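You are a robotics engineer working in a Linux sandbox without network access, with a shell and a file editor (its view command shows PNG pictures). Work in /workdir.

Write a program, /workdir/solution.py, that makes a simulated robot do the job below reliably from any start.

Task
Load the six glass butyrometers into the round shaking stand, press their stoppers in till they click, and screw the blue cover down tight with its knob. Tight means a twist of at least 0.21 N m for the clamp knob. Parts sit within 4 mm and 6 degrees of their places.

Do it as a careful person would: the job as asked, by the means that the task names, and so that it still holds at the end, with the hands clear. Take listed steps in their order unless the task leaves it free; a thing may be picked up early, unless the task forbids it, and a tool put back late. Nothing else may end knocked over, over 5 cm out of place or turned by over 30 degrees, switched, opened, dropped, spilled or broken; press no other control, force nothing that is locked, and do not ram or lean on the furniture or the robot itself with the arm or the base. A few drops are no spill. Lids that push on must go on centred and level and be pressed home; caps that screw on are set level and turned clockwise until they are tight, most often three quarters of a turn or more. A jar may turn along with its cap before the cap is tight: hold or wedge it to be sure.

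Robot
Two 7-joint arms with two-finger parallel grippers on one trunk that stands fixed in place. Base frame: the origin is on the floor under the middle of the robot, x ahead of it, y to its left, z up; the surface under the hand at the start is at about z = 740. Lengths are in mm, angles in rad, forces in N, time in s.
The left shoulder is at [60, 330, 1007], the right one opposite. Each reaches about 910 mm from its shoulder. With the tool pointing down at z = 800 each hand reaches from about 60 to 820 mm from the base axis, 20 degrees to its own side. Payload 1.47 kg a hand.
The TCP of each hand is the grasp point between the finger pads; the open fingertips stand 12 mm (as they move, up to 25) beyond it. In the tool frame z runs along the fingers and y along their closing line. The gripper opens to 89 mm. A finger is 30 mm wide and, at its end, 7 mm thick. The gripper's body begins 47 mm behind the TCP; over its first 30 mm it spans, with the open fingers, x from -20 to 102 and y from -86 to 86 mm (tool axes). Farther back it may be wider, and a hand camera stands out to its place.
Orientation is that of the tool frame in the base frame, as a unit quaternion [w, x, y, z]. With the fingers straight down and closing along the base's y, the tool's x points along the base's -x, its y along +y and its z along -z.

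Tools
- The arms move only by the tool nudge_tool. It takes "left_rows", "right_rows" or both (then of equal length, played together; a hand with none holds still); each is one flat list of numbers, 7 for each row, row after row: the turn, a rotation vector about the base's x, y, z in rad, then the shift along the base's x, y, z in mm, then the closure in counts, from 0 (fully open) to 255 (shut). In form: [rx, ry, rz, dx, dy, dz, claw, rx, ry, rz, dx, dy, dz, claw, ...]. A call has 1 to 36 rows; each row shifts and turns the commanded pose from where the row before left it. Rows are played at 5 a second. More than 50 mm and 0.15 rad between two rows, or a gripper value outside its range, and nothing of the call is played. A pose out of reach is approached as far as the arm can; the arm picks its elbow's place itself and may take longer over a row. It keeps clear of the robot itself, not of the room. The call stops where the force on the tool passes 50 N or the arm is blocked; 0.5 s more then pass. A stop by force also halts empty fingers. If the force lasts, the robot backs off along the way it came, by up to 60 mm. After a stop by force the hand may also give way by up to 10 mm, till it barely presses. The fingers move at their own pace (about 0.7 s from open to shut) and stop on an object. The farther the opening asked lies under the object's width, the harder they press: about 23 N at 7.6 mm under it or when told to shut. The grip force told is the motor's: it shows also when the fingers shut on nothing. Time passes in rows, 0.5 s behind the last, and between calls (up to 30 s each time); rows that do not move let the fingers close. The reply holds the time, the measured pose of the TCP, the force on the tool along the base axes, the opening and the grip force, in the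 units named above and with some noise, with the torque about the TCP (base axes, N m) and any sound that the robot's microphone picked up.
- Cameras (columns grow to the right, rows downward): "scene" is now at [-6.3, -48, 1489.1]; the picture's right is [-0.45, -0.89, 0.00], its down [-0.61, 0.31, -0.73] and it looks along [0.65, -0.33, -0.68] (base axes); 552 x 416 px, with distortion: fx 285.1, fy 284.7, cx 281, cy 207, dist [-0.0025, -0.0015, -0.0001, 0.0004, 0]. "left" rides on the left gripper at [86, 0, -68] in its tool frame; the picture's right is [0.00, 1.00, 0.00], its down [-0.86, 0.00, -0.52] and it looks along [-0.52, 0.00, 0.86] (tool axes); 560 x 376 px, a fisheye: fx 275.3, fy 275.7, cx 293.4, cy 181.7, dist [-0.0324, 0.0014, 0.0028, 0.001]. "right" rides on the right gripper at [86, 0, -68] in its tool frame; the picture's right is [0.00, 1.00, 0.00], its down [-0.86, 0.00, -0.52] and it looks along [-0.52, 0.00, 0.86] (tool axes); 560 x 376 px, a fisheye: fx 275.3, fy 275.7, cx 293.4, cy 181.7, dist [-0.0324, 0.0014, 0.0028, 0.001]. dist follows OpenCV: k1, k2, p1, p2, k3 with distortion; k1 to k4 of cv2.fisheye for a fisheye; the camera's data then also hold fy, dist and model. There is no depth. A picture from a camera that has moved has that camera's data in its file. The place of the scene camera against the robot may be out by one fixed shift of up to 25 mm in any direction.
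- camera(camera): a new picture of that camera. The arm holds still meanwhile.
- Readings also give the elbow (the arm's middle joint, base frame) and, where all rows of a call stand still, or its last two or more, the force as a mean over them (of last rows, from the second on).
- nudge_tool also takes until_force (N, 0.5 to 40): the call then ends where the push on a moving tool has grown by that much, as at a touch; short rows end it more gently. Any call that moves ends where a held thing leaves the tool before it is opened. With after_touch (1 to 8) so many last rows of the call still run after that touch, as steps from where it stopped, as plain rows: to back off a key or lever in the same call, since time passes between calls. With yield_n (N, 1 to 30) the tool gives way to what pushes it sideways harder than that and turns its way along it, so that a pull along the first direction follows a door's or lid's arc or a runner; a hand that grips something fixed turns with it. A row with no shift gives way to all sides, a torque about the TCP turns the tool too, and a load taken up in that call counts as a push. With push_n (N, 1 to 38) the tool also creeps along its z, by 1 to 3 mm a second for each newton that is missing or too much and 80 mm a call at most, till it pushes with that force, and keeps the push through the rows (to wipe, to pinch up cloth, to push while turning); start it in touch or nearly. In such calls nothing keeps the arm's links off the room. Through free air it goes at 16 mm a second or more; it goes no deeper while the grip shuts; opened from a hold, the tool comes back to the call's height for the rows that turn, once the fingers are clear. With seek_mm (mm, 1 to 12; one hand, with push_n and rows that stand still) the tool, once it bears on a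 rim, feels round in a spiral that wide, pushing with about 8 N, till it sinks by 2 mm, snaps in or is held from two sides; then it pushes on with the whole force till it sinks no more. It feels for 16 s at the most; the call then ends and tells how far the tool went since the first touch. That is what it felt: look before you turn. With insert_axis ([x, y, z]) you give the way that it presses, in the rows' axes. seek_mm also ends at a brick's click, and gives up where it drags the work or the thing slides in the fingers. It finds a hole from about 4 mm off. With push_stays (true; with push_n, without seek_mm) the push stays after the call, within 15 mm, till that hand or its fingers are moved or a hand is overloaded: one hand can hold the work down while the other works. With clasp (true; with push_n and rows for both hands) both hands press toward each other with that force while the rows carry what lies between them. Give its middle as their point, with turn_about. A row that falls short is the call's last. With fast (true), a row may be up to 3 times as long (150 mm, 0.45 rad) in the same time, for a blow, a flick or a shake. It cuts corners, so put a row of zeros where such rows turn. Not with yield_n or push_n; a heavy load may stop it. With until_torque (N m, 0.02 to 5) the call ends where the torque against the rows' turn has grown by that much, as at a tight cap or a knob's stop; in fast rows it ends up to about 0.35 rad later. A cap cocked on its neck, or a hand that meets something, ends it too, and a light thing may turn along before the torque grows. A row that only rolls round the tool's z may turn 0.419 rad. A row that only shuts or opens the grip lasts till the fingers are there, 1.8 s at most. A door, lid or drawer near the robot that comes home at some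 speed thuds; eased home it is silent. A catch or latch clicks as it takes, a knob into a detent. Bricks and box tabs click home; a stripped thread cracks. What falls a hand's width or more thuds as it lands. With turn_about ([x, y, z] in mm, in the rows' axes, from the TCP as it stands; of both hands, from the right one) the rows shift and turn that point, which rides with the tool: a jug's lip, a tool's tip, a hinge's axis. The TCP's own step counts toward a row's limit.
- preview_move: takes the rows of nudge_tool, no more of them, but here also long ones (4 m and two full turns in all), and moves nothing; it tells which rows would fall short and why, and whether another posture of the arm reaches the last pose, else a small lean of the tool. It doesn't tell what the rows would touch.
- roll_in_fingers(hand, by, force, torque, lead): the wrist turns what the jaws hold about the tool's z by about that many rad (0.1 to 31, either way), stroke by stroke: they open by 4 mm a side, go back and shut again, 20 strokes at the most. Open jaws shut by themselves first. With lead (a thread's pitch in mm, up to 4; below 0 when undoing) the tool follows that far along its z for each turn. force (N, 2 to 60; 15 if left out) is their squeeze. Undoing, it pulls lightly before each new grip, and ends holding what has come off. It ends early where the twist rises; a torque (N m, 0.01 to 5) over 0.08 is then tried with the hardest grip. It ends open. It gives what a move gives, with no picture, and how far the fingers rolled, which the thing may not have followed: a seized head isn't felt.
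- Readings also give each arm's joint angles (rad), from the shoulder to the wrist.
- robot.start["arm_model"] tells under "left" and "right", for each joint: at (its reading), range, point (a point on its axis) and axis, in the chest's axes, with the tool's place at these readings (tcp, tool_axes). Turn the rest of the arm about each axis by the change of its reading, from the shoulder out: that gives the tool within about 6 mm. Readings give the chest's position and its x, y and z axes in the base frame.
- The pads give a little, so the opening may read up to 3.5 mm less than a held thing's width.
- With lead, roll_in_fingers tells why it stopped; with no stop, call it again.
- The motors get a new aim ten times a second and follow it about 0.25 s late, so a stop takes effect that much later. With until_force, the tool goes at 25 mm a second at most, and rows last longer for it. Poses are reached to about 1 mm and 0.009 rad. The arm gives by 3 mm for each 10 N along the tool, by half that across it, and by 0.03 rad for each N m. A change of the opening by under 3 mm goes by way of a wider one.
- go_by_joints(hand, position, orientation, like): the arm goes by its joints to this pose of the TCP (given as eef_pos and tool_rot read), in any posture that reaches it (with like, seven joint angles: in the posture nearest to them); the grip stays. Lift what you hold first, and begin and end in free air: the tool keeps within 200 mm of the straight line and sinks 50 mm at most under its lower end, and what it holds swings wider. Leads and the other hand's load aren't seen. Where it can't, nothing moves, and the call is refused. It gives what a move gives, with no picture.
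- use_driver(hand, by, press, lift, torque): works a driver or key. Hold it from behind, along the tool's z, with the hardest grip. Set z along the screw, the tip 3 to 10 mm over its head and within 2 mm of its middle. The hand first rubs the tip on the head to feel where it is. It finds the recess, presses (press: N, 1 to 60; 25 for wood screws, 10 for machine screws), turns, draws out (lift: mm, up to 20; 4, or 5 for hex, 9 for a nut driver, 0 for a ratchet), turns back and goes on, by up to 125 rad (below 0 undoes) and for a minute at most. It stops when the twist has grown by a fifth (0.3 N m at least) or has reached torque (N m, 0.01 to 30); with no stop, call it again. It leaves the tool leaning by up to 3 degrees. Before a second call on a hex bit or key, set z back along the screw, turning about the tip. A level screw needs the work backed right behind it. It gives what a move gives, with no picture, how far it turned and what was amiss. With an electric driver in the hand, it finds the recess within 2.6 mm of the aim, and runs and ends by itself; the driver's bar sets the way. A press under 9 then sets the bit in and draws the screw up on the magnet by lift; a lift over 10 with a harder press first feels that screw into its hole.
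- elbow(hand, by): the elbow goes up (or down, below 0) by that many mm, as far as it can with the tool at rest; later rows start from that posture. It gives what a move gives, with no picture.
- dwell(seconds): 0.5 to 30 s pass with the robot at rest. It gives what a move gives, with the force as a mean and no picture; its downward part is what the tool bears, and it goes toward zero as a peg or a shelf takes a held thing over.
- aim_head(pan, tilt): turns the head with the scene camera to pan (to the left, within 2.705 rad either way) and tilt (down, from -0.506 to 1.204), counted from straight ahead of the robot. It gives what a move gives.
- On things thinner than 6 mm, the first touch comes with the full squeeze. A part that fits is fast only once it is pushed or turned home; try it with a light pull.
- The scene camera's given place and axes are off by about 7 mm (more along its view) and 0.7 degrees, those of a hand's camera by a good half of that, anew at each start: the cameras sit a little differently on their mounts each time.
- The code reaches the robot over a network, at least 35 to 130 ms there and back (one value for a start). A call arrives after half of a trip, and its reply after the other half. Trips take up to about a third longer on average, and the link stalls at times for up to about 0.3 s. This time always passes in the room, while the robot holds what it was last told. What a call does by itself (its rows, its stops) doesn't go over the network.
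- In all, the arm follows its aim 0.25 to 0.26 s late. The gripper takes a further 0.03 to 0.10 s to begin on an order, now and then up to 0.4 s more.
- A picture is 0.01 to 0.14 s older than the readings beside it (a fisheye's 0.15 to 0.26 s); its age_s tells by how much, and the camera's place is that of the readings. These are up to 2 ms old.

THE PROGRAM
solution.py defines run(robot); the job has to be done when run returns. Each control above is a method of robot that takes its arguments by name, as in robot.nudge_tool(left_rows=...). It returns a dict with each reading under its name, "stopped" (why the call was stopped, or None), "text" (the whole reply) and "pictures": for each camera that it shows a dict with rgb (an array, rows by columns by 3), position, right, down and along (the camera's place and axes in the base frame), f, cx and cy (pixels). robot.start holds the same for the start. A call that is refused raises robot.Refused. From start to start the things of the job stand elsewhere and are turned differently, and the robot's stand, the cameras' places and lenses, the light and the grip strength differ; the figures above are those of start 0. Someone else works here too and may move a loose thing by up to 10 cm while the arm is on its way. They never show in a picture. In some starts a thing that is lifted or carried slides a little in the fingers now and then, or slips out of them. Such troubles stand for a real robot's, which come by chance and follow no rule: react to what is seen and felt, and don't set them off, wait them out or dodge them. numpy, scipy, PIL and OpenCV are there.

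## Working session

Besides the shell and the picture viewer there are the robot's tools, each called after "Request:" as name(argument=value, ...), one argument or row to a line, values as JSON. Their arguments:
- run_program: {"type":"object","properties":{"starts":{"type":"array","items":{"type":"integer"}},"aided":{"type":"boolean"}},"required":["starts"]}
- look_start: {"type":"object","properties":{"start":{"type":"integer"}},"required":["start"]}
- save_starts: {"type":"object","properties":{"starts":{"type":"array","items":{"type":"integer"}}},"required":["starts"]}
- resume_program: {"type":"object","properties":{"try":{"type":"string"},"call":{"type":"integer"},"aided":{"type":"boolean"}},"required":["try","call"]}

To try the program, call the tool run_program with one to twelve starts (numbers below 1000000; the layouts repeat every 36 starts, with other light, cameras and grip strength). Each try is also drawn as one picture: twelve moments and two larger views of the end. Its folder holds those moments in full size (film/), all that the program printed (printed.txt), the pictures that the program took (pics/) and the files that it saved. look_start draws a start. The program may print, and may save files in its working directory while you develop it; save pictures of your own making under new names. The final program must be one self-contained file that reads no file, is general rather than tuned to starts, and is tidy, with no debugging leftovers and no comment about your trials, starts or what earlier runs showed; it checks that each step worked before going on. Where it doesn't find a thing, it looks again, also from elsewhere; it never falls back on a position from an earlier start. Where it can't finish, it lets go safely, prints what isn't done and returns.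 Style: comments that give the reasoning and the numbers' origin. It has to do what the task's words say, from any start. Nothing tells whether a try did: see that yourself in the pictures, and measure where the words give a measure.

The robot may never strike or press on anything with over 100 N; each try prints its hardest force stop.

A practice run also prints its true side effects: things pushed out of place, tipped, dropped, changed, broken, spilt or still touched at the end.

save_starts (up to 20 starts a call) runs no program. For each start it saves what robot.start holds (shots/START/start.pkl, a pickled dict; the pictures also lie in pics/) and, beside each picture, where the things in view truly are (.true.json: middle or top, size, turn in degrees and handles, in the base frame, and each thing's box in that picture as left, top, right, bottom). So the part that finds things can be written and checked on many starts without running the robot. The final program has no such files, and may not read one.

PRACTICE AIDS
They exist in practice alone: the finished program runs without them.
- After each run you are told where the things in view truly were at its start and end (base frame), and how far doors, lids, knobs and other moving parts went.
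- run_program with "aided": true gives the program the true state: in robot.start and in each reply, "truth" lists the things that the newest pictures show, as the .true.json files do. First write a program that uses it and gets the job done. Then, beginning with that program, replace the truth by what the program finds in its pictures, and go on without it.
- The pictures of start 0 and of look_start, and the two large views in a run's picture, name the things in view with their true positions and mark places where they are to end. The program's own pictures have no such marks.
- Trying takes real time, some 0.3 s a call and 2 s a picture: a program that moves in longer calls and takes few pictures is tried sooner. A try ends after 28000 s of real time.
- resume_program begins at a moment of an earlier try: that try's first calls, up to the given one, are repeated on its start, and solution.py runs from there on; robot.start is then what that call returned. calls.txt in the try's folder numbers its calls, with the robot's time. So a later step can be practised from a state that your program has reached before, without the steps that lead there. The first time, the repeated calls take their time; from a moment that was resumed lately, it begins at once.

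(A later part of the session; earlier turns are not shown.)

```bash
cd /workdir && sed -n 520,1000p dev/main.py
```

```text
def trace_cylinders(view, rims):
    """A cylinder's outline is the hull of its two rims; where two overlap, neither shows an edge."""
    pixels = view.project(rims).astype(np.float32)
    hulls = [cv2.convexHull(points, returnPoints=False)[:, 0] for points in pixels]
    marks = []
    for k, hull in enumerate(hulls):
        for a, b in zip(hull, np.roll(hull, -1)):
            count = int(np.linalg.norm(pixels[k, b] - pixels[k, a]) / 3) + 1
            for share in (np.arange(count) + 0.5) / count:
                pixel = tuple(map(float, pixels[k, a] + share * (pixels[k, b] - pixels[k, a])))
                if all(cv2.pointPolygonTest(pixels[m, other], pixel, True) < -1 for m, other in enumerate(hulls) if m != k):
                    marks.append((k, a, b, share))
    k, a, b, share = map(np.array, zip(*marks))

    def locate(points):
        return points[k, a] + share[:, None] * (points[k, b] - points[k, a])

    return locate, unit(pixels[k, b] - pixels[k, a])[:, ::-1] * [1, -1]


def find_edges(view, points, normals, span):
    """Look for the strongest edge within span pixels of each point, along its normal.

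    Returns which points found one, the pixels found, and how many points were in sight.
    """
    pixels = view.project(points)
    steps = np.arange(-span - 0.5, span + 0.51, 0.25)
    probes = (pixels[:, None] + steps[:, None] * normals[:, None]).astype(np.float32)
    seen = cv2.remap(view.free, probes, None, cv2.INTER_NEAREST).min(1) > 0
    light = np.stack([map_coordinates(s, [probes[..., 1], probes[..., 0]], prefilter=False) for s in view.splines], -1)
    tones = light / (3 * (np.abs(light).mean(1, keepdims=True) + 8) ** (2 / 3))    # scaled like the square roots
    change = np.linalg.norm(tones[:, 4:] - tones[:, :-4], axis=-1)     # over one pixel
    peak = change.argmax(1)
    # The grain makes changes of up to about 0.3.
    good = seen & (peak > 0) & (peak < change.shape[1] - 1) & (change.max(1) > 0.45)
    peak = np.clip(peak, 1, change.shape[1] - 2)
    before, at, after = (change[np.arange(len(peak)), peak + i] for i in (-1, 0, 1))
    offsets = steps[peak + 2] + 0.25 * (before - after) / (2 * (before - 2 * at + after) - 1e-9)
    return good, pixels + normals * offsets[:, None], seen.sum()


Fit = namedtuple("Fit", "values support seen")
# Support is the share of an outline that lies on edges.  Chance gives about 0.25,
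# a round look-alike about 0.5, and the right thing in free sight over 0.8.
SURE = 0.62       # to tell what a thing is
STILL_THERE = 0.4  # to confirm a known thing that is partly hidden


def fit(views, model, guess, spans=(4, 2.5, 1.5), camera=None, trace=trace_circles):
    """Adjust the values of model(values) until its outline lies on the edges in the views.

    With camera, the last six values are that camera's mount.
    """
    def misses(values):
        if camera:
            camera.mount = values[-6:].copy()
        shape = model(values)
        return np.concatenate([((view.project(locate(shape)) - pixels) * normals).sum(1)[good]
                               for view, (locate, normals), (good, pixels, _) in zip(views, traces, edges)])

    values = np.array(guess, float)
    for span in spans:
        shape = model(values)
        traces = [trace(view, shape) for view in views]
        edges = [find_edges(view, locate(shape), normals, span) for view, (locate, normals) in zip(views, traces)]
        seen = sum(found[2] for found in edges)
        if len(misses(values)) < len(values) + 8:
            return Fit(values, 0.0, seen)
        values = least_squares(misses, values, loss="cauchy", f_scale=span / 5, x_scale="jac", max_nfev=15).x
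        remaining = misses(values)
    return Fit(values, (np.abs(remaining) < 0.8).sum() / max(seen, 20), seen)


# A kind of loose part: the height of its top where it waits, how far below that the
# fingertips go, its width between the pads, and the tilts of the tool that hold it well.
Kind = namedtuple("Kind", "name outline search top depth width tilts")
TUBE = Kind("butyrometer", tube_outline, search_tubes, TUBE_TOP, 20, 18, range(5, 46, 5))
STOPPER = Kind("stopper", stopper_outline, search_stoppers, TABLE + 32, 11, 19, range(10, 51, 5))
COVER = Kind("cover", cover_outline, search_cover, TABLE + COVER_HEIGHT, 19, 31, range(10, 61, 5))
KNOB = Kind("knob", knob_outline, search_knob, TABLE + KNOB_HEIGHT, 16, 32, range(0, 61, 5))

# The cylinders that show of a part in any attitude: radius, and the depths of both rims under its top.
CYLINDERS = {TUBE: [(10.6, 27.1, 61)], STOPPER: [(10, 0, 13), (5.4, 13, 25)], KNOB: [(15.9, 0, 23)]}


def fit_part(views, kind, guess, top=None):
    return fit(views, lambda xy: kind.outline(*xy, top or kind.top), guess)


def rims(kind, top, axis):
    axis = unit(axis)
    side = unit(np.cross(axis, [0.8, 0.5, 0.33]))     # any direction off the axis will do
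    angles = np.linspace(0, 2 * np.pi, 24, endpoint=False)[:, None]
    ring = np.cos(angles) * side + np.sin(angles) * np.cross(axis, side)
    return np.array([np.vstack([top - depth * axis + radius * ring for depth in depths])
                     for radius, *depths in CYLINDERS[kind]])


def attitudes(*tilts):
    """Axes at these tilts from upright, all round the compass."""
    return [-lean(heading, tilt)[:, 2] for tilt in tilts for heading in range(0, 360, 30 if tilt % 180 else 360)]


def fit_leaning_tube(views, hole):
    """Top and axis of a tube that stands in a hole, where it can lean by 26 degrees; None if there is none."""
    pivot = np.array([*hole, RACK])
    fits = [fit(views, lambda arm: rims(TUBE, pivot + arm, arm), (TUBE_TOP - RACK) * axis, (6, 3, 1.5),
                trace=trace_cylinders) for axis in attitudes(0, 11, 22)]
    best = max(fits, key=lambda found: found.support)
    return (pivot + best.values, unit(best.values)) if best.support > SURE else None


def fit_fallen(views, kind, xy):
    """Top and axis of a stopper or knob that rests on the table or a tray; None if there is none."""
    def model(pose):
        return rims(kind, pose[:3], pose[3:])

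    guesses = [[*([*xy, floor + 10] + 9 * axis), *axis] for floor in (TABLE, TRAY) for axis in attitudes(0, 30, 60, 90, 180)]
    fits = [fit(views, model, guess, (8, 4, 2, 1.5), trace=trace_cylinders) for guess in guesses]
    # A stopper on its head looks much like one that stands with its plug sunk into the table.
    fits = [found for found in fits if found.support > 0.5 and model(found.values)[..., 2].min() > TABLE - 3]
    if not fits:
        return None
    pose = max(fits, key=lambda found: found.support).values
    axis = unit(pose[3:])
    # Within the fit's error of 8 degrees of level or plumb, it rests flat.
    flat = axis * [1, 1, 0] if abs(axis[2]) < 0.14 else axis * UP if abs(axis[2]) > 0.99 else axis
    return pose[:3], unit(flat)


def knob_is_overturned(views, xy):
    """Whether the dark bore shows in its upper face."""
    face = grid(xy, 10, 1, KNOB.top)
    radius = np.linalg.norm(face[..., :2] - xy, axis=-1)
    light = top_view(views, lambda view: view.log[..., 1], face)
    return light[(radius > 7) & (radius < 10)].mean() - light[radius < 2.5].mean() > 0.15


def finger_middle(views):
    """Where along the tool's y the fingers meet, which may be 2 mm off the TCP as read.

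    The open fingers are dark in every view and mirror each other about that place.
    """
    view = views[0]
    backdrop = np.percentile([v.log[..., 1] for v in views], 80, axis=0).astype(np.float32)
    y, z = np.meshgrid(view.opening / 2 + np.arange(-22, 25, 0.2), np.arange(-10, 30.0))

    def finger(side, middle):
        # Their outlines lie about 10 mm behind the middle of the pads.
        return view.sample(backdrop, view.p + np.stack([np.full_like(y, -10), middle + side * y, z], -1) @ view.R.T)[0]

    dark, bright = np.percentile(finger(1, 0), [20, 80])
    low, high = 0.7 * dark + 0.3 * bright, 0.3 * dark + 0.7 * bright
    return min(np.arange(-3, 3, 0.05),
               key=lambda m: np.abs(ramp(finger(1, m), low, high) - ramp(finger(-1, m), low, high)).mean())


def pocket_turn(view, near):
    """The turn of the six dark pockets in the cover's underside, whose middle is near that point."""
    for xy in search_discs([view], near, 130, blue, near[2], 66, 80)[:1]:
        found = fit([view], lambda v: underside_outline(*v), [*xy, near[2]], (6, 4, 2.5, 1.5))
        x, y, z = found.values
        radius, angle = np.meshgrid(HOLE_CIRCLE + np.arange(-9, 10), np.radians(np.arange(360)), indexing="ij")
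        points = np.stack([x + radius * np.cos(angle), y + radius * np.sin(angle), np.full_like(angle, z)], -1)
        shade = -view.sample(view.log[..., 2], points)[0].mean(0)
        sixfold = (shade * np.exp(6j * angle[0])).mean()
        # A pure sixfold wave would give 0.71 of the spread.
        if found.support > STILL_THERE and abs(sixfold) > 0.4 * shade.std():
            return np.angle(sixfold) / 6
    raise Trouble("the pockets under the cover can't be made out")


# ---------------------------------------------------------------- moving

class Hand:
    """One arm and its gripper, with its latest readings."""

    def __init__(self, robot, side):
        self.robot, self.side = robot, side
        self.camera = Camera()
        self.claw = 0.0
        self.clicked = False      # whether a click was heard since this was last cleared
        self.read(robot.start)

    def read(self, reply):
        w, x, y, z = reply[self.side + "_tool_rot"]
        self.p = np.array(reply[self.side + "_eef_pos"], float)
        self.R = Rotation.from_quat([x, y, z, w]).as_matrix()
        self.opening = reply[self.side + "_grip_width"]
        self.last_joint = reply[self.side + "_joint angles"][6]
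        self.clicked |= "snap" in reply["text"] or "click" in reply["text"]
        return reply

    def rows(self, shift, turn=(0, 0, 0), step=45):
        """Equal rows, within the limits of 50 mm and 0.15 rad each."""
        count = max(1, int(np.ceil(max(np.linalg.norm(shift) / step, np.linalg.norm(turn) / 0.14))))
        return [[*np.divide(turn, count), *np.divide(shift, count), self.claw]] * count

    def play(self, rows, **options):
        """Play rows; returns why they were stopped, or None."""
        for first in range(0, len(rows), 36):
            flat = [float(value) for row in rows[first:first + 36] for value in row]
            stopped = self.read(self.robot.nudge_tool(**{self.side + "_rows": flat}, **options))["stopped"]
            if stopped:
                return stopped
        return None

    def move(self, rows):
        stopped = self.play(rows)
        if stopped:
            raise Trouble(stopped)

    def follow(self, points, step=45):
        self.move([row for a, b in zip([self.p, *points], points) for row in self.rows(b - a, step=step)])

    def go(self, p, R, step=45):
        """Straight to a pose.  Rows that fall short don't stop a call, so the readings must tell."""
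        for attempt in range(4):
            shift, turn = p - self.p, Rotation.from_matrix(R @ self.R.T).as_rotvec()
            far, askew = np.linalg.norm(shift), np.linalg.norm(turn)
            if attempt and far < 4 and askew < (0.009 if attempt < 3 else 0.02):
                return
            if attempt == 3 or (attempt and (far > 25 or askew > 0.05)):
                break
            self.move(self.rows(shift, turn * (askew > 0.008), step))   # the wrist ignores smaller turns
        raise Trouble("the %s hand doesn't get to its place" % self.side)

    def travel(self, p, R, height=CRUISE):
        """Up to height, across and down, keeping within reach, which shrinks with height."""
        def column(foot, orientation):
            levels = np.linspace(foot[2], height, int(abs(height - foot[2]) // 45) + 2)[1:]
            return [within_reach([*foot[:2], z], orientation) for z in levels if height > foot[2] + 3]

        self.follow(column(self.p, self.R))
        down = column(p, R)[::-1] + [p]
        self.go(down[0], R)
        if len(down) > 1:
            self.follow(down[1:])
            self.go(p, R)

    def settle(self, target, offset=(0, 0, 0), tolerance=0.6):
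        """Bring the point at offset in the tool frame onto target, closer than one move does."""
        for _ in range(6):
            error = target - (self.p + self.R @ offset)
            if np.hypot(*error[:2]) < tolerance and abs(error[2]) < 1.2:
                return
            self.move(self.rows(error))

    def wind_to(self, angle):
        """Roll the tool until the last joint reads this angle; the arms count it in opposite senses."""
        model = self.robot.start["arm_model"][self.side]
        sense = np.dot(model["axis"][6], model["tool_axes"][2])
        self.move(self.rows([0, 0, 0], self.R[:, 2] * sense * (angle - self.last_joint)))

    def rise(self, by, step=25):
        self.move(self.rows([0, 0, by], step=step))

    def sink(self, by, step, force):
        """Go down until the push has grown by force; returns whether it did."""
        return self.play(self.rows([0, 0, -by], step=step), until_force=force) is not None

    def seek(self, width, force):
        """Feel round for a hole under the load and press it in."""
        self.play(self.rows([0, 0, 0]) * 2, push_n=force, seek_mm=width, insert_axis=[0, 0, -1])

    def aim_opening(self, opening):
        self.claw = 255 * (1 - min(opening / FULL_OPENING, 1))

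    def set_opening(self, opening):
        self.aim_opening(opening)
        self.move(self.rows([0, 0, 0]) * 2)

    def look(self):
        # A picture is up to 0.26 s older than the pose that comes with it, so rest first.
        self.read(self.robot.dwell(seconds=0.5))
        picture = self.robot.camera(camera=self.side)["pictures"][self.side]
        return View(picture, self.camera, self.p, self.R, self.opening)

    def look_at(self, target, azimuth, tilt, distance):
        """Look with target 10 degrees above the picture's middle, where the fingers don't hide it."""
        R = lean(azimuth, tilt)
        sight = np.radians(31.2 - 10)     # the camera's axis is 31.2 degrees off the tool's
        p = target - R @ (distance * np.array([-np.sin(sight), 0, np.cos(sight)]) + Camera.PLACE)
        p[2] = max(p[2], CRUISE + 5)
        self.travel(within_reach(p, R), R)
        return self.look()


# ---------------------------------------------------------------- the job

# Rounds of poses (TCP, azimuth) that look straight down on the work area from well
# above the stand.  A later round is only taken if something is still missing.
SURVEYS = [[((470, -470, 1130), -30), ((560, -350, 1130), -30), ((640, -230, 1120), -30)],
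           [((640, -110, 1090), 10), ((720, -330, 1090), -20), ((600, -560, 1090), -60)],
           [((430, -620, 1090), -80), ((450, -380, 1090), 20), ((520, -200, 1090), -70)]]
SURVEY_TILT = 31
# Looks at the stand (azimuth, tilt, distance), varied enough to fix all six errors of the mount.
CALIBRATION = [(-10, 30, 260), (45, 15, 270), (20, 50, 300), (-55, 45, 300), (-100, 15, 270), (-50, 5, 330)]
# Where the cover's hub is shown to the left camera: in free air between the arms.
SHOW_PLACE = np.array([540.0, -70.0, 1190.0])
# The left hand looks up at it from one side, and otherwise waits out of the right arm's way.
HELPER_LOOKS, HELPER_WAITS, HELPER_AIM = SHOW_PLACE + [0, 140, -120], SHOW_PLACE + [0, 340, -120], lean(90, -120)
TUBE_CARRY = PLATE + TUBE_LENGTH + 16     # a tube's top, with its tip clear of rack and plate
PATIENCE = 5                              # failures in a row before giving up

# What the fingers hold: its kind, its width between them, the middle of its top in the
# tool frame, and where that top goes and how the tool is turned when it is set down.
Load = namedtuple("Load", "kind width offset place orientation")


class Job:
    def __init__(self, robot):
        self.robot = robot
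        self.hand, self.helper = Hand(robot, "right"), Hand(robot, "left")
        self.calibrated = False
        self.grip_middle = np.zeros(3)    # where the fingers meet, in the tool frame
        self.homes = {}                   # kind: the holes of its racks or trays
        self.fixtures = None              # racks and trays as balls
        self.bare = None                  # places with bare table around them
        self.stand = None                 # x, y, turn
        self.loose = {}                   # kind: places of the parts that still wait
        self.strays = {}                  # kind: places where a missing part may be
        self.load = None
        self.holes = [EMPTY] * 6
        self.unclicked = set()            # holes whose stopper sits in the neck but hasn't clicked
        self.covered = self.knob_on = self.tight = False

    def run(self):
        failures, surveyed = 0, False
        while not self.tight and failures < PATIENCE:
            try:
                if not surveyed:
                    self.survey()
                    surveyed = True
                to_do = sum(self.wanted().values())
                self.take_step()
                if sum(self.wanted().values()) < to_do:
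                    failures = 0
            except (Trouble, self.robot.Refused) as trouble:
                print("Trouble:", trouble)
                failures, surveyed = failures + 1, False
                self.free_hand()
        self.withdraw()
        self.report()

    def take_step(self):
        """The next step in the task's order, but first the search for a part of that kind that is astray."""
        kind = next((kind for kind, count in self.wanted().items() if count), None)
        if self.unclicked:
            self.press_stopper()
        elif self.strays.get(kind) and len(self.loose[kind]) < self.wanted()[kind]:
            self.right_tube() if kind is TUBE else self.stand_up(kind)
        else:
            {TUBE: self.load_tube, STOPPER: self.fit_stopper, COVER: self.fit_cover,
             KNOB: self.set_knob, None: self.tighten_knob}[kind]()

    def wanted(self):
        """How many parts of each kind are still to be put in."""
        return {TUBE: self.holes.count(EMPTY), STOPPER: 6 - self.holes.count(STOPPERED),
                COVER: int(not self.covered), KNOB: int(not self.knob_on)}

    def report(self):
        if self.tight:
            print("Done: six butyrometers loaded and stoppered, the cover on and its knob tight.")
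            return
        left = ["%d %s(s) to put in" % (count, kind.name) for kind, count in self.wanted().items() if count]
        left += ["%d stopper(s) to press home" % len(self.unclicked)] * bool(self.unclicked)
        print("Not done:", ", ".join(left + ["the knob to tighten"]) + ".")

    # ------------------------------------------------------------ finding things

    def survey(self):
        """Find the stand and the parts that still wait, looking from more places while any is missing."""
        hand = self.hand
        if not self.calibrated:
            hand.camera.mount = np.zeros(6)
            self.take_posts()
        hand.follow([within_reach([*hand.p[:2], max(hand.p[2], CRUISE)], hand.R)])
        hand.aim_opening(FULL_OPENING)
        views, stand = [], None
        for poses in SURVEYS:
            for p, azimuth in poses:
                hand.travel(np.array(p, float), lean(azimuth, SURVEY_TILT))
                views.append(hand.look())
            hand.camera.cast = colour_cast(views)
            stand = self.find_stand(views)
            if stand is None:
                continue
            self.stand = stand
            if not self.calibrated:
                views = self.calibrate(views)
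            self.loose = self.find_parts(views)
            if all(len(self.loose[kind]) == count for kind, count in self.wanted().items()):
                break
        if stand is None:
            raise Trouble("the stand is not to be seen")
        self.map_table(views)
        self.strays = {kind: self.find_strays(views, kind) for kind in CYLINDERS}

    def take_posts(self):
        """Turn the right camera away from the robot, and point the left one up at SHOW_PLACE.

        The left wrist first unwinds to where the swing needs it; the way points keep
        both hands high and apart.
        """
        helper = self.helper
        helper.wind_to(-1)
        helper.go(np.array([520.0, 260, 1100]), lean(60, 0))
        helper.go(HELPER_WAITS, HELPER_AIM)
        self.hand.travel(np.array([400.0, -430, 1120]), lean(-90, 0))

    def stand_model(self, stand):
        return stand_outline(stand, self.holes)

    def find_stand(self, views):
        turn = 0.0 if self.stand is None else self.stand[2]
        if self.covered:    # the cover hides the stand, but is centred on it
            fits = [fit_part(views, COVER, xy, COVER_HOME)
                    for xy in search_cover(views, WORK_MIDDLE, WORK_HALF, COVER_HOME)[:3]]
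            fits = [found._replace(values=np.append(found.values, turn)) for found in fits]
        elif self.calibrated:
            fits = [fit(views, self.stand_model, guess)
                    for guess in search_stand(views, WORK_MIDDLE, WORK_HALF, self.holes, turn)[:5]]
        else:               # the views still disagree, so each must confirm it by itself
            fits = []
            for guess in search_stand(views, WORK_MIDDLE, WORK_HALF, self.holes, turn)[:2]:
                single = [self.stand_in(view, guess) for view in views]
                fits.append(sorted(single, key=lambda found: found.support)[-2])
        best = max(fits, key=lambda found: found.support, default=None)
        return best.values if best and best.support > STILL_THERE else None

    def stand_in(self, view, near):
        """The stand's pose as one view has it."""
        guesses = search_stand([view], near, 110, self.holes, near[2])
        return fit([view], self.stand_model, guesses[0] if guesses else near)

    def calibrate(self, views):
        """Fit the camera's mount, which is off by several mm, so that all views agree."""
        hand, camera = self.hand, self.hand.camera
        views = views + [hand.look_at(np.array([*self.stand[:2], PLATE]), *look) for look in CALIBRATION]

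        def holes_in(view, stand):
            return view.project(np.c_[hole_places(stand), np.full(6, PLATE)])

        singles = [(view, self.stand_in(view, self.stand)) for view in views]
        sightings = [(view, holes_in(view, found.values)) for view, found in singles if found.support > STILL_THERE]

        def misses(values):
            camera.mount = values[3:].copy()
            usual = camera.mount / [4, 4, 4, 0.007, 0.007, 0.007]     # the stated size of its errors
            return np.concatenate([(holes_in(view, values) - seen).ravel() for view, seen in sightings] + [usual])

        rough = least_squares(misses, [*self.stand, *camera.mount], loss="cauchy", f_scale=2, x_scale="jac").x
        misses(rough)
        self.stand = fit(views, self.stand_model, rough, (3, 2, 1.5), camera).values[:3]

        # The other parts lie at other distances and angles, which tells a shift from a turn.
        parts = [(kind, xy) for kind, places in self.find_parts(views).items() for xy in places]

        def scene(values):
            places = values[3:-6].reshape(-1, 2)
            return np.vstack([self.stand_model(values)] + [k.outline(*xy, k.top) for (k, _), xy in zip(parts, places)])

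        guess = np.concatenate([self.stand, *[xy for _, xy in parts], camera.mount])
        self.stand = fit(views, scene, guess, (2, 1.5), camera).values[:3]
        checks = [fit([view], self.stand_model, self.stand, (1.5,)) for view in views]
        if sum(c.support > SURE and np.linalg.norm((c.values - self.stand)[:2]) < 1.5 for c in checks) < len(views) - 2:
            raise Trouble("the views of the stand don't agree")
        for view in views:
            view.mask_hand()
        self.grip_middle[1] = finger_middle(views)
        self.calibrated = True
        return views

    def find_parts(self, views):
        """The parts that wait upright, ready to be picked up."""
        loose = {}
        for kind, count in self.wanted().items():
            guesses = kind.search(views, WORK_MIDDLE, WORK_HALF) if count else []
            guesses = [xy for xy in guesses if np.linalg.norm(xy - self.stand[:2]) > 75]   # not those in the stand
            loose[kind] = places = []
```

```bash
cd /workdir && sed -n 1000,1290p dev/main.py
```

```text
            loose[kind] = places = []
            for found in sorted((fit_part(views, kind, xy) for xy in guesses[:count + 14]), key=lambda f: -f.support):
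                xy = found.values
                # A tube or stopper that is off its hole's axis leans or lies.
                seated = kind not in self.homes or among(xy, self.homes[kind], 2.5)
                upright = seated and not (kind is KNOB and knob_is_overturned(views, xy))
                if found.support > SURE and upright and not among(xy, places, 15) and len(places) < count:
                    places.append(xy)
        return loose

    def find_strays(self, views, kind):
        """Where to look more closely for the parts that are missing, the likeliest place first."""
        missing = self.wanted()[kind] - len(self.loose[kind])
        if not missing:
            return []
        if kind is TUBE:
            holes = self.free_homes(TUBE) + [xy for xy, held in zip(hole_places(self.stand), self.holes) if held == EMPTY]
            return [hole for hole in holes if fit_leaning_tube(views, hole)]
        guesses = (search_knob if kind is KNOB else search_fallen_stoppers)(views, WORK_MIDDLE, WORK_HALF)
        return [xy for xy in guesses if not among(xy, self.loose[kind], 12) and not among(xy, [self.stand[:2]], 75)][:missing + 2]

    def free_homes(self, kind):
        return [xy for xy in self.homes.get(kind, []) if not among(xy, self.loose[kind], 12)]

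    def map_table(self, views):
        """Note where the table is bare, and at the first survey where racks and trays are."""
        points = grid(WORK_MIDDLE, WORK_HALF, 4, TABLE)
        clearance = 4 * distance_transform_edt(top_view(views, green, points) > 0.75)
        self.bare = points[::4, ::4, :2][clearance[::4, ::4] > 35]    # the knob's radius and as much again
        if self.fixtures is None:
            self.homes = {kind: list(self.loose[kind]) for kind in (TUBE, STOPPER)}
            # A tray is what hides the mat round the stoppers, out to half its diagonal between two.
            points = grid(WORK_MIDDLE, WORK_HALF, 6, TRAY)
            trays = [[x, y, TRAY - 4, 4] for x, y, _ in points[top_view(views, green, points) < 0.1]
                     if among([x, y], self.homes[STOPPER], 32)]
            self.fixtures = np.vstack([np.reshape(trays, (-1, 4))] + [rod(xy, 26, TABLE, RACK + 10) for xy in self.homes[TUBE]])

    def close_views(self, xy, top):
        """Look at a place from three sides, each time from as low as the hand has room."""
        hand, balls, views = self.hand, self.spot(xy, top, 0).balls, []
        hand.aim_opening(FULL_OPENING)
        for azimuth in (-100, -20, 60):
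            R = lean(azimuth, 0)
            p = within_reach([*xy, top + 65], R)
            while p[2] < CRUISE and (hand_gap(p, R, FULL_OPENING, balls) < 15 or arm_gap(p, R, balls) < 30):
                p = within_reach(p + 20 * UP, R)
            hand.travel(p, R)
            views.append(hand.look())
        return views

    def follow_stand(self, view):
        """Update the stand's pose from a close view."""
        if self.covered:
            found = fit_part([view], COVER, self.stand[:2], COVER_HOME)
        else:
            found = fit([view], self.stand_model, self.stand)
        if found.support < STILL_THERE or np.linalg.norm(found.values[:2] - self.stand[:2]) > 5:
            raise Trouble("the stand is not where it was")
        self.stand[:len(found.values)] = found.values

    def check_stand(self, view):
        """Notice from a passing view, if it shows enough of it, that the stand was moved."""
        found = fit([view], self.stand_model, self.stand)
        if found.seen > 100 and (found.support < 0.3 or np.linalg.norm(found.values[:2] - self.stand[:2]) > 6):
            raise Trouble("the stand is not where it was")

    def nearest_loose(self, kind):
        if not self.loose[kind]:
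            raise Trouble("no %s is to be seen" % kind.name)
        return min(self.loose[kind], key=lambda xy: np.linalg.norm(xy - self.stand[:2]))

    def bare_places(self, near):
        """Places on the bare table that the hand reaches upright, the nearest first."""
        places = [xy for xy in self.bare if spare_reach(np.array([*xy, TABLE + 80]), lean(0, 0)) > 25]
        return sorted(places, key=lambda xy: np.linalg.norm(xy - near))

    def spot(self, xy, tip, rise):
        """A Spot with the known obstacles that reach above the fingertips, except those on its own axis."""
        balls = [self.fixtures, rod(self.stand, 8, PLATE, POST_TOP), rod(self.stand, 4, POST_TOP, STUD_TOP),
                 hoop(self.stand, 68, PLATE - 3, 5), hoop(self.stand, 68, TABLE + 3, 7)]
        balls += [rod(place, 11, PLATE, STOPPER_HOME if held == STOPPERED else TUBE_TOP)
                  for place, held in zip(hole_places(self.stand), self.holes) if held != EMPTY]
        balls += [rod(place, 11, PLATE, TUBE_TOP) for place in self.loose[TUBE]]
        balls += [rod(place, 12, TRAY, STOPPER.top) for place in self.loose[STOPPER]]
        balls += [rod(place, 16, TABLE + 8, TABLE + COVER_HEIGHT) for place in self.loose[COVER] + self.loose[KNOB]]
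        balls += [hoop(place, 64, TABLE + 1, 8) for place in self.loose[COVER] if np.linalg.norm(place - xy) > 10]
        if self.covered:
            balls.append(hoop(self.stand, 68, COVER_HOME - 22, 8))
        balls = np.vstack(balls)
        matter = (np.linalg.norm(balls[:, :2] - xy, axis=1) > 10) & (balls[:, 2] + balls[:, 3] > tip)
        return Spot(xy, tip, rise, balls[matter])

    # ------------------------------------------------------------ handling

    def pick(self, kind, xy, R):
        """Look at a waiting part from just above, grip it and lift it a little."""
        hand = self.hand

        def grasp():
            return grasp_point(xy, kind.top - kind.depth, R) - R @ self.grip_middle

        hand.aim_opening(kind.width + 16)
        hand.travel(grasp() + 45 * UP, R)
        view = hand.look()
        guesses = [guess for guess in kind.search([view], xy, 100) if np.linalg.norm(guess - xy) < 10]
        fits = [fit_part([view], kind, guess) for guess in [xy, *guesses[:2]]]
        fits = [found for found in fits if np.linalg.norm(found.values - xy) < 10]
        best = max(fits, key=lambda found: found.support, default=None)
        if best is None or best.support < STILL_THERE:
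            raise Trouble("the %s is not where it was" % kind.name)
        self.loose[kind] = [place for place in self.loose[kind] if np.linalg.norm(place - xy) > 10]
        xy = best.values
        self.grip(kind, kind.width, np.array([*xy, kind.top]), grasp(), R)
        hand.rise(25, step=10)
        self.check_grip()

    def grip(self, kind, width, top, p, R):
        """Come down to p, with the fingers astride the part that has its top there, and close them."""
        hand = self.hand
        hand.settle(p + 22 * UP, tolerance=1.0)    # the fingertips are still above it
        if hand.sink(22, 5, 6):
            raise Trouble("the fingers met something beside the %s" % kind.name)
        hand.settle(p, tolerance=0.8)
        hand.set_opening(0)
        offset = hand.R.T @ (top - hand.p)
        offset[1] = self.grip_middle[1]            # the fingers have centred it
        self.load = Load(kind, width, offset, top, R)
        self.check_grip()

    def holding(self):
        return self.load is not None and abs(self.hand.opening - self.load.width) < 5

    def check_grip(self):
        if not self.holding():
            raise Trouble("the %s is not in the fingers" % self.load.kind.name)

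    def load_top(self):
        return self.hand.p + self.hand.R @ self.load.offset

    def carry(self, xy, top, R, height=CRUISE):
        self.hand.travel(np.array([*xy[:2], top]) - R @ self.load.offset, R, height)
        self.check_grip()

    def carry_tube(self, xy, R):
        """A tube hangs lower than the tops of the others and the post, so it must go round them."""
        hand, offset = self.hand, self.load.offset
        start = self.load_top()[:2]
        standing = self.loose[TUBE] + [p for p, held in zip(hole_places(self.stand), self.holes) if held != EMPTY]
        posts = np.array([[*self.stand[:2], 8]] + [[*place, 12] for place in standing])
        halfway = Rotation.from_matrix([hand.R, R]).mean().as_matrix()

        def tcp(place, orientation):
            return np.array([*place, TUBE_CARRY]) - orientation @ offset

        via = detour(start, xy, posts, lambda place: spare_reach(tcp(place, halfway), halfway) > 8)
        hand.go(tcp(via, halfway), halfway, step=25)
        hand.go(tcp(xy, R), R, step=25)
        self.check_grip()

    def measure_load(self, view):
        """Follow a slide in the fingers.  The cover's wide rim tells its whole place; of the
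        small parts too little shows for more than the height, the way they slide."""
        outline, top = self.load.kind.outline, self.load_top()
        if self.load.kind is COVER:
            found = fit([view], lambda point: outline(*point), top, (12, 6, 3, 1.5))
        else:
            found = fit([view], lambda z: outline(*top[:2], *z), top[2:], (12, 6, 3, 1.5))
        if found.support > STILL_THERE:
            top[-len(found.values):] = found.values
            self.load = self.load._replace(offset=self.hand.R.T @ (top - self.hand.p))
        return found.support > STILL_THERE

    def align(self, xy, top):
        self.hand.settle(np.array([*xy[:2], top]), self.load.offset)

    def lower(self, top, step, force):
        """Lower the load until its top is at this height or it bears; returns whether it bears."""
        touched = self.hand.sink(max(self.load_top()[2] - top, step), step, force)
        self.check_grip()
        return touched

    def lower_tube(self, xy):
        """Into a hole, stopping to centre it anew before its wide body and its tip arrive."""
        self.align(xy, TUBE_CARRY)
        if not self.lower(TUBE_TOP + 38, 5, 5):
            self.align(xy, TUBE_TOP + 38)
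            if not self.lower(TUBE_TOP + 8, 3, 5):
                self.lower(TUBE_TOP - 6, 1, 4)
        return self.load_top()[2] - TUBE_TOP

    def release(self, clear_by=40):
        self.hand.set_opening(self.load.width + 14)
        self.load = None
        self.hand.rise(clear_by)

    def set_down(self, place, R):
        """Put the load on the table, or in its tray or rack, with its top at place; let go once it bears."""
        hand, kind = self.hand, self.load.kind
        if kind is TUBE:
            if np.linalg.norm(self.load_top()[:2] - place[:2]) > 8:
                hand.rise(TUBE_CARRY - self.load_top()[2])
                self.carry_tube(place[:2], R)
            if self.lower_tube(place[:2]) > 60:      # not yet deep enough for the hole to hold it
                raise Trouble("the butyrometer doesn't go back into its hole")
        else:
            hand.rise(20)                            # straight off the stud, if it is on it
            self.carry(place, place[2] + 20, R, CRUISE + 20 * (kind is COVER))
            self.align(place, place[2] + 16)
            if not self.lower(place[2] - 8, 1.5, 3):
                raise Trouble("nothing bears the %s where it was to go" % kind.name)
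            if kind is STOPPER and self.load_top()[2] > STOPPER.top + 8:    # its plug is beside the hole
                hand.seek(3, 6)
        self.release()

    def free_hand(self):
        """After trouble: put back what the hand holds, and get clear."""
        hand = self.hand
        for _ in range(2):
            try:
                if self.holding():
                    self.set_down(self.load.place, self.load.orientation)
            except (Trouble, self.robot.Refused) as trouble:
                print("Trouble while putting back:", trouble)
        if self.holding():                    # the last resort: let go on whatever lies below
            hand.sink(self.load_top()[2] - TABLE, 5, 3)
        self.load = None
        hand.aim_opening(hand.opening + 14 if hand.claw == 255 else hand.opening)
        hand.play(hand.rows([0, 0, 0]) * 2 + hand.rows([0, 0, np.clip(CRUISE - hand.p[2], 0, 30)], step=15))

    def withdraw(self):
        """Up and back towards the shoulder, clear of everything."""
        hand = self.hand
        try:
            hand.travel(within_reach([*(0.7 * hand.p + 0.3 * SHOULDER)[:2], CRUISE + 60], hand.R), hand.R)
        except (Trouble, self.robot.Refused) as trouble:
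            print("Trouble while withdrawing:", trouble)

    # ------------------------------------------------------------ parts that slipped out

    def right_tube(self):
        """A tube that fell back may have missed its seat, and lean in the upper plate's hole."""
        hand, hole = self.hand, self.strays[TUBE].pop(0)
        found = fit_leaning_tube(self.close_views(hole, TUBE_TOP), hole)
        if found is None:
            return
        top, axis = found
        middle = top - 9 * axis
        options = holds(self.spot(middle[:2], middle[2] - 11, 60), TUBE.width + 16, axis)
        angle = max(options.keys() & {10, 20, 30}, key=lambda a: options[a].ease, default=None)
        if angle is None:
            raise Trouble("the hand has no room at the leaning butyrometer")
        R = options[angle].R
        upright = lean(np.degrees(np.arctan2(R[1, 0], R[0, 0])), angle)
        p = middle - R @ (pad_point([(upright, 11)]) + self.grip_middle)
        hand.aim_opening(TUBE.width + 16)
        hand.travel(p + 45 * UP, R)
        self.grip(TUBE, TUBE.width, top, p, R)
        place = np.array([*hole, TUBE_TOP])
        self.load = self.load._replace(place=place, orientation=upright)
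        # Drawn out by 60 mm it has only its thin stem in the hole, and can swing upright there.
        hand.move(hand.rows(60 * axis, step=15))
        hand.go(place + 60 * UP - upright @ self.load.offset, upright, step=15)
        self.set_down(place, upright)
        in_stand = np.flatnonzero(np.linalg.norm(hole_places(self.stand) - hole, axis=1) < 10)
        if len(in_stand):
            self.holes[in_stand[0]] = LOADED
        else:
            self.loose[TUBE].append(hole)

    def stand_up(self, kind):
        """Bring a fallen stopper or knob upright again, looking at it anew after each move."""
        hand, xy, expected = self.hand, self.strays[kind].pop(0), UP
        for _ in range(6):
            views = self.close_views(xy, TRAY + 22)
            found = fit_fallen(views, kind, xy)
            if found is None:
                return
            top, axis = found
            if kind is KNOB:    # its outline is the same both ways; its bore or the last move must tell
                if abs(axis[2]) > 0.7:
                    expected = -UP if knob_is_overturned(views, top[:2]) else UP
                if axis @ expected < 0:
                    top, axis = top - KNOB_HEIGHT * axis, -axis
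            if axis[2] > 0.99 and abs(top[2] - kind.top) < 3:
                if not among(top[:2], self.loose[kind], 12):
                    self.loose[kind].append(top[:2])
                return
            width, p, take, put = self.plan_turn(kind, top, axis)
            hand.aim_opening(width + 16)
            hand.travel(p + 45 * UP, take.R)
            self.grip(kind, width, top, p, take.R)
```

```bash
cd /workdir && sed -n 1290,1556p dev/main.py; cat dev/x3.py; cat dev/ev.py
```

```text
            self.grip(kind, width, top, p, take.R)
            # Its top comes to the usual height if upright, a radius up if lying, or onto the table.
            height = {1: kind.top, 0: TABLE + kind.width / 2, -1: TABLE}[round(put.axis[2])]
            self.set_down(np.array([*put.xy, height]), put.R)
            xy, expected = put.xy - 8 * put.axis[:2], put.axis
        raise Trouble("the %s doesn't stay upright" % kind.name)

    def plan_turn(self, kind, top, axis):
        """The first of up to three moves that stand a part up: width, TCP and the two holds.

        The hand can swing it by a quarter turn at most, and not at every place and
        heading, so it may have to rest on the bare table on its way.
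        """
        def goal(xy, attitude, tip=TABLE + 1.5):
            options = holds(self.spot(xy, tip, 45), kind.width + 16, attitude)
            return {angle: hold for angle, hold in options.items() if hold.ease > 0.8}

        rests = self.bare_places(top[:2])[:60:5]
        homes = self.free_homes(kind) if kind is STOPPER else rests
        goals = [[goal(xy, UP, kind.top - kind.depth) for xy in homes]]
        on_the_way = [goal(xy, attitude) for xy in rests for attitude in attitudes(90, 180)]
        for _ in range(2):
            goals.append([options for options in on_the_way if easiest_move(options, goals[-1])])
        # By its body if there is room; else, with little tilt, by a plug that sticks up between the trays.
        for (radius, *depths), most_tilt in zip(CYLINDERS[kind], (62, 22)):
            middle = top - np.mean(depths) * axis
            room = min(11, middle[2] - (TRAY if middle[2] > TRAY - 1 else TABLE) - 1.5)
            here = holds(self.spot(middle[:2], middle[2] - room, 45), 2 * radius + 16, axis, most_tilt)
            for take, put in filter(None, (easiest_move(here, stage) for stage in goals)):
                pad = pad_point([(take.R, room), (put.R, 11)])
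                p = middle - take.R @ (pad + self.grip_middle) + max(0, over_tips(pad, take.R) - room) * UP
                return 2 * radius, p, take, put
        raise Trouble("the hand has no room at the fallen %s" % kind.name)

    # ------------------------------------------------------------ the steps

    def load_tube(self):
        """Nearest tube into the farthest hole, so that neither is in the way of those that follow."""
        hand, tube = self.hand, self.nearest_loose(TUBE)
        places, racks = hole_places(self.stand), np.mean(self.loose[TUBE], 0)
        hole = max((i for i in range(6) if self.holes[i] == EMPTY), key=lambda i: np.linalg.norm(places[i] - racks))
        spots = [self.spot(xy, TUBE_TOP - TUBE.depth, TUBE_CARRY - TUBE_TOP) for xy in (tube, places[hole])]
        at_rack, at_stand = choose_leans(spots, TUBE.width + 14, TUBE.tilts)
        self.pick(TUBE, tube, at_rack)
        hand.rise(TUBE_CARRY - self.load_top()[2])
        self.check_stand(hand.look())
        self.check_grip()
        self.carry_tube(places[hole], at_stand)
        self.follow_stand(hand.look())
        # It must come to bear at its proper depth, give or take a slide in the fingers.
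        if not -4 < self.lower_tube(hole_places(self.stand)[hole]) < 8:
            raise Trouble("the butyrometer doesn't go down into the stand")
        self.holes[hole] = LOADED
        self.release()

    def fit_stopper(self):
        hand, stopper = self.hand, self.nearest_loose(STOPPER)
        places = hole_places(self.stand)
        hole = max((i for i in range(6) if self.holes[i] == LOADED), key=lambda i: np.linalg.norm(places[i] - SHOULDER[:2]))
        spots = [self.spot(stopper, STOPPER.top - STOPPER.depth, 45),
                 self.spot(places[hole], STOPPER_HOME - STOPPER.depth, 75)]
        at_tray, at_stand = choose_leans(spots, STOPPER.width + 14, STOPPER.tilts)
        self.pick(STOPPER, stopper, at_tray)
        self.carry(places[hole], STUD_TOP + STOPPER_LENGTH + 9, at_stand)
        view = hand.look()
        self.follow_stand(view)
        self.measure_load(view)
        neck = hole_places(self.stand)[hole]
        hand.clicked = False
        for gap in (8, 2.5):      # between its plug and the neck
            self.align(neck, TUBE_TOP + STOPPER_LENGTH + gap)
        self.lower(STOPPER_HOME - 10, 2, 8)       # the click takes less than 8 N
        if not hand.clicked:
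            hand.seek(4, 12)
        if not hand.clicked and self.load_top()[2] > STOPPER_HOME + 8:
            raise Trouble("the stopper doesn't find the neck")
        # Once it is in the neck it stays there: pulling at it would lift the tube.
        self.holes[hole] = STOPPERED
        if not hand.clicked:
            self.unclicked.add(hole)
        self.release()

    def press_stopper(self):
        """Press a stopper that hasn't clicked with the tip of the shut fingers."""
        hand, hole = self.hand, min(self.unclicked)
        xy = hole_places(self.stand)[hole]
        R, = choose_leans([self.spot(xy, STOPPER_HOME, 45)], 0, STOPPER.tilts)
        tip = self.grip_middle + [-0.7 * FINGER_HALF_WIDTH, 0, FINGERTIP]     # near their lowest edge
        hand.aim_opening(0)
        hand.travel(np.array([*xy, STOPPER_HOME + 25]) - R @ tip, R)
        hand.clicked = False
        hand.sink(35, 2, 22)
        hand.rise(35)
        # Without a click even under 22 N, it must have been home already; its height tells.
        if not hand.clicked and self.stopper_heights()[hole] > STOPPER_HOME + 1.5:
            raise Trouble("a stopper doesn't click in")
        self.unclicked.discard(hole)

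    def stopper_heights(self):
        """Look at the stand from two sides, update its pose and measure the top of each stopper."""
        self.hand.aim_opening(FULL_OPENING)
        views = [self.hand.look_at(np.array([*self.stand[:2], STOPPER_HOME]), *look)
                 for look in ((20, 45, 220), (-50, 10, 220))]
        found = fit(views, self.stand_model, self.stand)
        if found.support < STILL_THERE:
            raise Trouble("the stand is not where it was")
        self.stand = found.values
        fits = [fit(views, lambda point: stopper_outline(*point), [*xy, STOPPER_HOME], (8, 4, 2, 1.5))
                for xy in hole_places(self.stand)]
        return np.array([f.values[2] if f.support > STILL_THERE else np.inf for f in fits])

    def fit_cover(self):
        """The pockets under the cover must meet the stoppers, so its turn is read from below."""
        hand = self.hand
        proud = np.flatnonzero(self.stopper_heights() > STOPPER_HOME + 2.5)
        if len(proud):
            self.unclicked.update(proud)
            raise Trouble("not all stoppers are home")
        cover = self.nearest_loose(COVER)
        spots = [self.spot(cover, COVER.top - COVER.depth, 250), self.spot(self.stand[:2], COVER_HOME, 60)]
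        R, _ = choose_leans(spots, COVER.width + 14, COVER.tilts)
        self.pick(COVER, cover, R)
        facing = Rotation.from_rotvec([0, 0, -np.arctan2(R[1, 0], R[0, 0])]).as_matrix() @ R     # azimuth 0
        self.carry(SHOW_PLACE, SHOW_PLACE[2], facing, CRUISE + 20)
        view = hand.look()
        self.measure_load(view)
        self.helper.go(HELPER_LOOKS, HELPER_AIM)
        from_below = self.helper.look()
        self.helper.go(HELPER_WAITS, HELPER_AIM)
        pockets = hand.R.T @ self.level(pocket_turn(from_below, self.load_top() - COVER_HEIGHT * UP))
        self.check_stand(view)

        def matched(extra=0.0):
            """The tool's orientation that has a pocket over each stopper, at an azimuth of -45 to 15 degrees."""
            x, y, _ = facing @ pockets
            turn = (self.stand[2] - np.arctan2(y, x) + np.pi / 4) % (np.pi / 3) - np.pi / 4
            return Rotation.from_rotvec([0, 0, turn + extra]).as_matrix() @ facing

        self.carry(self.stand, STUD_TOP + COVER_HEIGHT + 20, matched())
        if not self.measure_load(hand.look()):
            raise Trouble("the cover can't be made out in the fingers")
        self.thread_on(STUD_TOP + COVER_HEIGHT, COVER_HOME + 8, COVER_HOME - 7)
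        # The pockets have 1 mm of play, or about 1 degree; try to either side if it rests on the stoppers.
        for extra in np.radians([1.5, -1.5, 3, -3, 4.5, -4.5, np.nan]):
            self.measure_load(hand.look())
            if self.load_top()[2] < COVER_HOME + 2.5:
                break
            if np.isnan(extra):
                raise Trouble("the cover doesn't settle on the stoppers")
            hand.go(np.array([*self.stand[:2], COVER_HOME + 10]) - matched(extra) @ self.load.offset, matched(extra))
            self.lower(COVER_HOME - 7, 1, 8)
        self.covered = True
        self.release()
        if abs(self.height_of(COVER, COVER_HOME) - COVER_HOME) > 3:
            raise Trouble("the cover doesn't lie as it should")

    @staticmethod
    def level(angle):
        return np.array([np.cos(angle), np.sin(angle), 0])

    def thread_on(self, meets, enough, aim):
        """Lower the load over the stud, which it meets at one height of its top, until that is under enough."""
        self.align(self.stand, meets + 3)
        for attempt in range(4):
            # 7 N passes the chamfers; the stand isn't fixed, so it takes no more at a time.
            self.lower(aim, 1.5, 7)
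            if self.load_top()[2] < enough:
                return
            if self.load_top()[2] > meets - 6 and attempt < 2:
                self.hand.seek(3, 9)
        raise Trouble("the %s doesn't go over the stud" % self.load.kind.name)

    def height_of(self, kind, top):
        """The height of a part's top on the stand's axis, from where the hand is."""
        found = fit([self.hand.look()], lambda point: kind.outline(*point), [*self.stand[:2], top], (10, 5, 2.5, 1.5))
        if found.support < STILL_THERE or np.linalg.norm(found.values[:2] - self.stand[:2]) > 5:
            raise Trouble("the %s is not to be seen on the stand" % kind.name)
        return found.values[2]

    def knob_lean(self):
        """Upright where the hand reaches the stud so; else tilted enough to swing 45 degrees each way round it."""
        x, y = self.stand[:2] - SHOULDER[:2]
        outward = np.degrees(np.arctan2(y, x))
        for tilt in (0, *range(20, 61, 5)):
            ends = [lean(outward + swing, tilt) for swing in (-45, 45)]
            if min(spare_reach(grasp_point(self.stand, STUD_TOP + 15, R), R) for R in ends) > (15 if tilt else 0):
                return outward, tilt
        raise Trouble("the stand is out of reach")

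    def set_knob(self):
        """The knob is taken at the tilt that the turning needs; if that is out of reach, it is fetched nearer first."""
        hand, knob = self.hand, self.nearest_loose(KNOB)
        tip, opening = KNOB.top - KNOB.depth, KNOB.width + 16
        outward, tilt = self.knob_lean()

        def ease_at(xy):
            spot = self.spot(xy, tip, 50)
            return max(ease(spot, opening, lean(azimuth, tilt)) for azimuth in (-60, -20, 20))

        if ease_at(knob) < 0.5:
            place = next((xy for xy in self.bare_places(knob) if ease_at(xy) > 1), None)
            if place is None:
                raise Trouble("there is no free place to change the grip on the knob")
            fetch, put = choose_leans([self.spot(xy, tip, 50) for xy in (knob, place)], opening, KNOB.tilts)
            self.pick(KNOB, knob, fetch)
            self.set_down(np.array([*place, KNOB.top]), put)
            knob = place
        R, = choose_leans([self.spot(knob, tip, 50)], opening, [tilt])
        self.pick(KNOB, knob, R)
        self.carry(self.stand, STUD_TOP + KNOB_HEIGHT + 8, lean(outward + 45, tilt) if tilt else R, CRUISE - 5)
        view = hand.look()
        self.follow_stand(view)
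        self.measure_load(view)
        self.thread_on(STUD_TOP + KNOB_HEIGHT, KNOB_SET + 2.5, KNOB_SET - 6)
        # The first strokes follow at once, in the grip that holds it level.
        self.knob_on, self.load = True, None
        self.screw_down(tilt)

    def tighten_knob(self):
        """Take up the turning again after an interruption."""
        hand, (outward, tilt) = self.hand, self.knob_lean()
        R = lean(outward + 45 * bool(tilt), tilt)
        hand.aim_opening(KNOB.width + 16)
        hand.travel(grasp_point(self.stand, KNOB_SET + 6, R), R, CRUISE - 5)
        top = self.height_of(KNOB, (KNOB_SET + KNOB_HOME) / 2)
        hand.settle(grasp_point(self.stand, top - KNOB.depth, R) - R @ self.grip_middle)
        self.screw_down(tilt)

    def screw_down(self, tilt):
        """Turn clockwise until the twist is reached, and see that the knob is down on the hub by then."""
        hand = self.hand
        wound = hand.last_joint
        twisted = self.crank_knob() if tilt else self.roll_knob()
        hand.set_opening(KNOB.width + 16)
        hand.rise(25, step=15)
        if not tilt:
            hand.wind_to(wound)
        if self.height_of(KNOB, KNOB_HOME) > KNOB_HOME + 2.5 or not twisted:
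            raise Trouble("the knob is not yet tight")
        self.tight = True

    def roll_knob(self):
        """With the tool on the knob's axis, the wrist turns it.  Returns whether the twist was reached."""
        for _ in range(5):      # six turns take it home, and a call makes two to three
            reply = self.hand.read(self.robot.roll_in_fingers(hand="right", by=25, lead=THREAD_PITCH, torque=TWIST))
            if reply["stopped"]:
                return "torque asked for" in reply["text"]
        return False

    def crank_knob(self):
        """The tilted hand swings round the knob, a quarter turn at a time.  Returns whether the twist was reached."""
        hand = self.hand
        p, R = hand.p, hand.R
        for stroke in range(32):
            hand.set_opening(0)
            axis = [*map(float, self.stand[:2] - hand.p[:2]), 0.0]
            if hand.play(hand.rows(-THREAD_PITCH / 4 * UP, -np.pi / 2 * UP), turn_about=axis, until_torque=TWIST):
                return True
            hand.set_opening(KNOB.width + 12)
            axis = [*map(float, self.stand[:2] - hand.p[:2]), 0.0]
            hand.play(hand.rows([0, 0, 0], Rotation.from_matrix(R @ hand.R.T).as_rotvec()), turn_about=axis)
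            hand.settle(p - min(THREAD_PITCH * (stroke + 1) / 4, KNOB_SET - KNOB_HOME) * UP)
        return False


def run(robot):
    Job(robot).run()

def close_views(J, xy, top, looks):
    h = J.hand; balls = J.spot(np.array(xy), top, 0).balls; views = []
    for azimuth, tilt in looks:
        R = lean(azimuth, tilt); p = within_reach([*xy, top + 65], R)
        while p[2] < CRUISE and min(hand_gap(p, R, FULL_OPENING, balls), arm_gap(p, R, balls) - 15) < 15:
            p = within_reach(p + [0, 0, 20], R)
        h.travel(p, R); views.append(h.look())
    return views
Job.close_views = close_views; _trace(Job, 'close_views')
def _run(robot):
    J = Job(robot); h = J.hand; J.survey()
    rng = np.random.default_rng(int(abs(J.stand[0] * 100)))
    def drop(kind, xy, rise):
        try:
            R, = choose_leans([J.spot(xy, kind.top - kind.depth, 60)], kind.width + 14, kind.tilts)
            J.pick(kind, xy, R)
            h.play(h.rows([0, 0, rise], step=25) if rise > 1 else h.rows([0, 0, 0]))
            h.aim_opening(kind.width + 7); h.play(h.rows([0, 0, 50], step=25) + h.rows([0, 0, 0]) * 6)
        except Trouble as e: _say('trouble', e); h.aim_opening(kind.width + 14); h.play(h.rows([0, 0, 40]))
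        J.load = None
    for xy in list(J.loose[STOPPER]): drop(STOPPER, xy, int(rng.uniform(-8, 30)))
    try:
        xy = J.loose[KNOB][0]; R, = choose_leans([J.spot(xy, KNOB.top - KNOB.depth, 60)], 48, [60]); J.pick(KNOB, xy, R)
        J.carry(np.array([520., -170]) + rng.uniform(-30, 30, 2), TABLE + 32, lean(rng.uniform(-90, 50), -30)); J.lower(TABLE + 14, 2, 3); J.release()
    except Trouble as e: _say('trouble', e); J.free_hand()
    h.aim_opening(89); T = {}
    for poses in SURVEYS:
        for p, az in poses:
            h.travel(np.array(p, float), lean(az, SURVEY_TILT)); h.look()
            for t in _ST['truth']: T[tuple(np.round(np.array(t['centre'][:2]) / 6))] = t
    for t in T.values():
        if t['name'] in ('rubber stopper', 'clamp knob'):
            _say('STRAY', t)
            try: J.close_views(np.array(t['centre'][:2]) + rng.uniform(-3, 3, 2), TABLE + 40, ((-100, 0), (-20, 0), (60, 0), (-20, 40)))
            except Trouble as e: _say('trouble', e)
from rp import *
import re
for run in sorted(glob.glob('/workdir/runs/'+sys.argv[1]+'*'),key=lambda r:(r.split('/')[-1][:3],int(r.split('start')[-1]))):
    L=pickle.load(open(run+'/log.pkl','rb')); seen={}; out=[]
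    for i,(n,kw,r,tag) in enumerate(L):
        for t in r.get('truth') or []:
            k=t['name']
            if k in('shaking stand','stand cover','clamp knob'):
                if k in seen and np.linalg.norm(np.subtract(t['centre'],seen[k][1]['centre']))>6 and t['foot_top_z'][0]<742 and seen[k][1]['foot_top_z'][0]<742:
                    out.append('MOVED %s %d..%d %s %s->%s yaw %d->%d hand %s'%(k,seen[k][0],i,tag,seen[k][1]['centre'][:2],t['centre'][:2],seen[k][1]['yaw'],t['yaw'],r.get('right_eef_pos')))
                seen[k]=(i,t)
    txt=open(run+'/out.txt').read().split('\n')
    for l in txt:
        if '!!!' in l and 'Done' not in l: out.append(l[:110])
        if 'seek_mm' in l: out.append('seek '+l.split(']')[0]+'] '+l.split('|')[1][:40]+l.split('|')[2][:30]+' '+l[-24:])
        m=re.search(r'= measure_load (\w+) top \[(.*?)\] w (\S+) TRUE \[(.*?)\] \[(.*?)\] tilt (\d+)',l)
        if m:
            top=np.array(m[2].split(),float); ft=np.array(m[5].split(','),float); c=np.array(m[4].split(','),float)
            if m[1]=='False' or int(m[6])>2 or abs(top[2]-ft[1])>2.5 or np.linalg.norm(top[:2]-c[:2])>3: out.append('load '+l.split(']')[0]+'] %s w%s err %s tilt %s'%(m[1],m[3],(top-[*c[:2],ft[1]]).round(1),m[6]))
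        m=re.search(r'= lower_tube (\S+)',l)
        if m and abs(float(m[1]))>1.8: out.append(l.strip())
    print(run.split('/')[-1],'Done' if 'Done:' in '\n'.join(txt) else 'FAILED'); [print('    ',o) for o in out]
```

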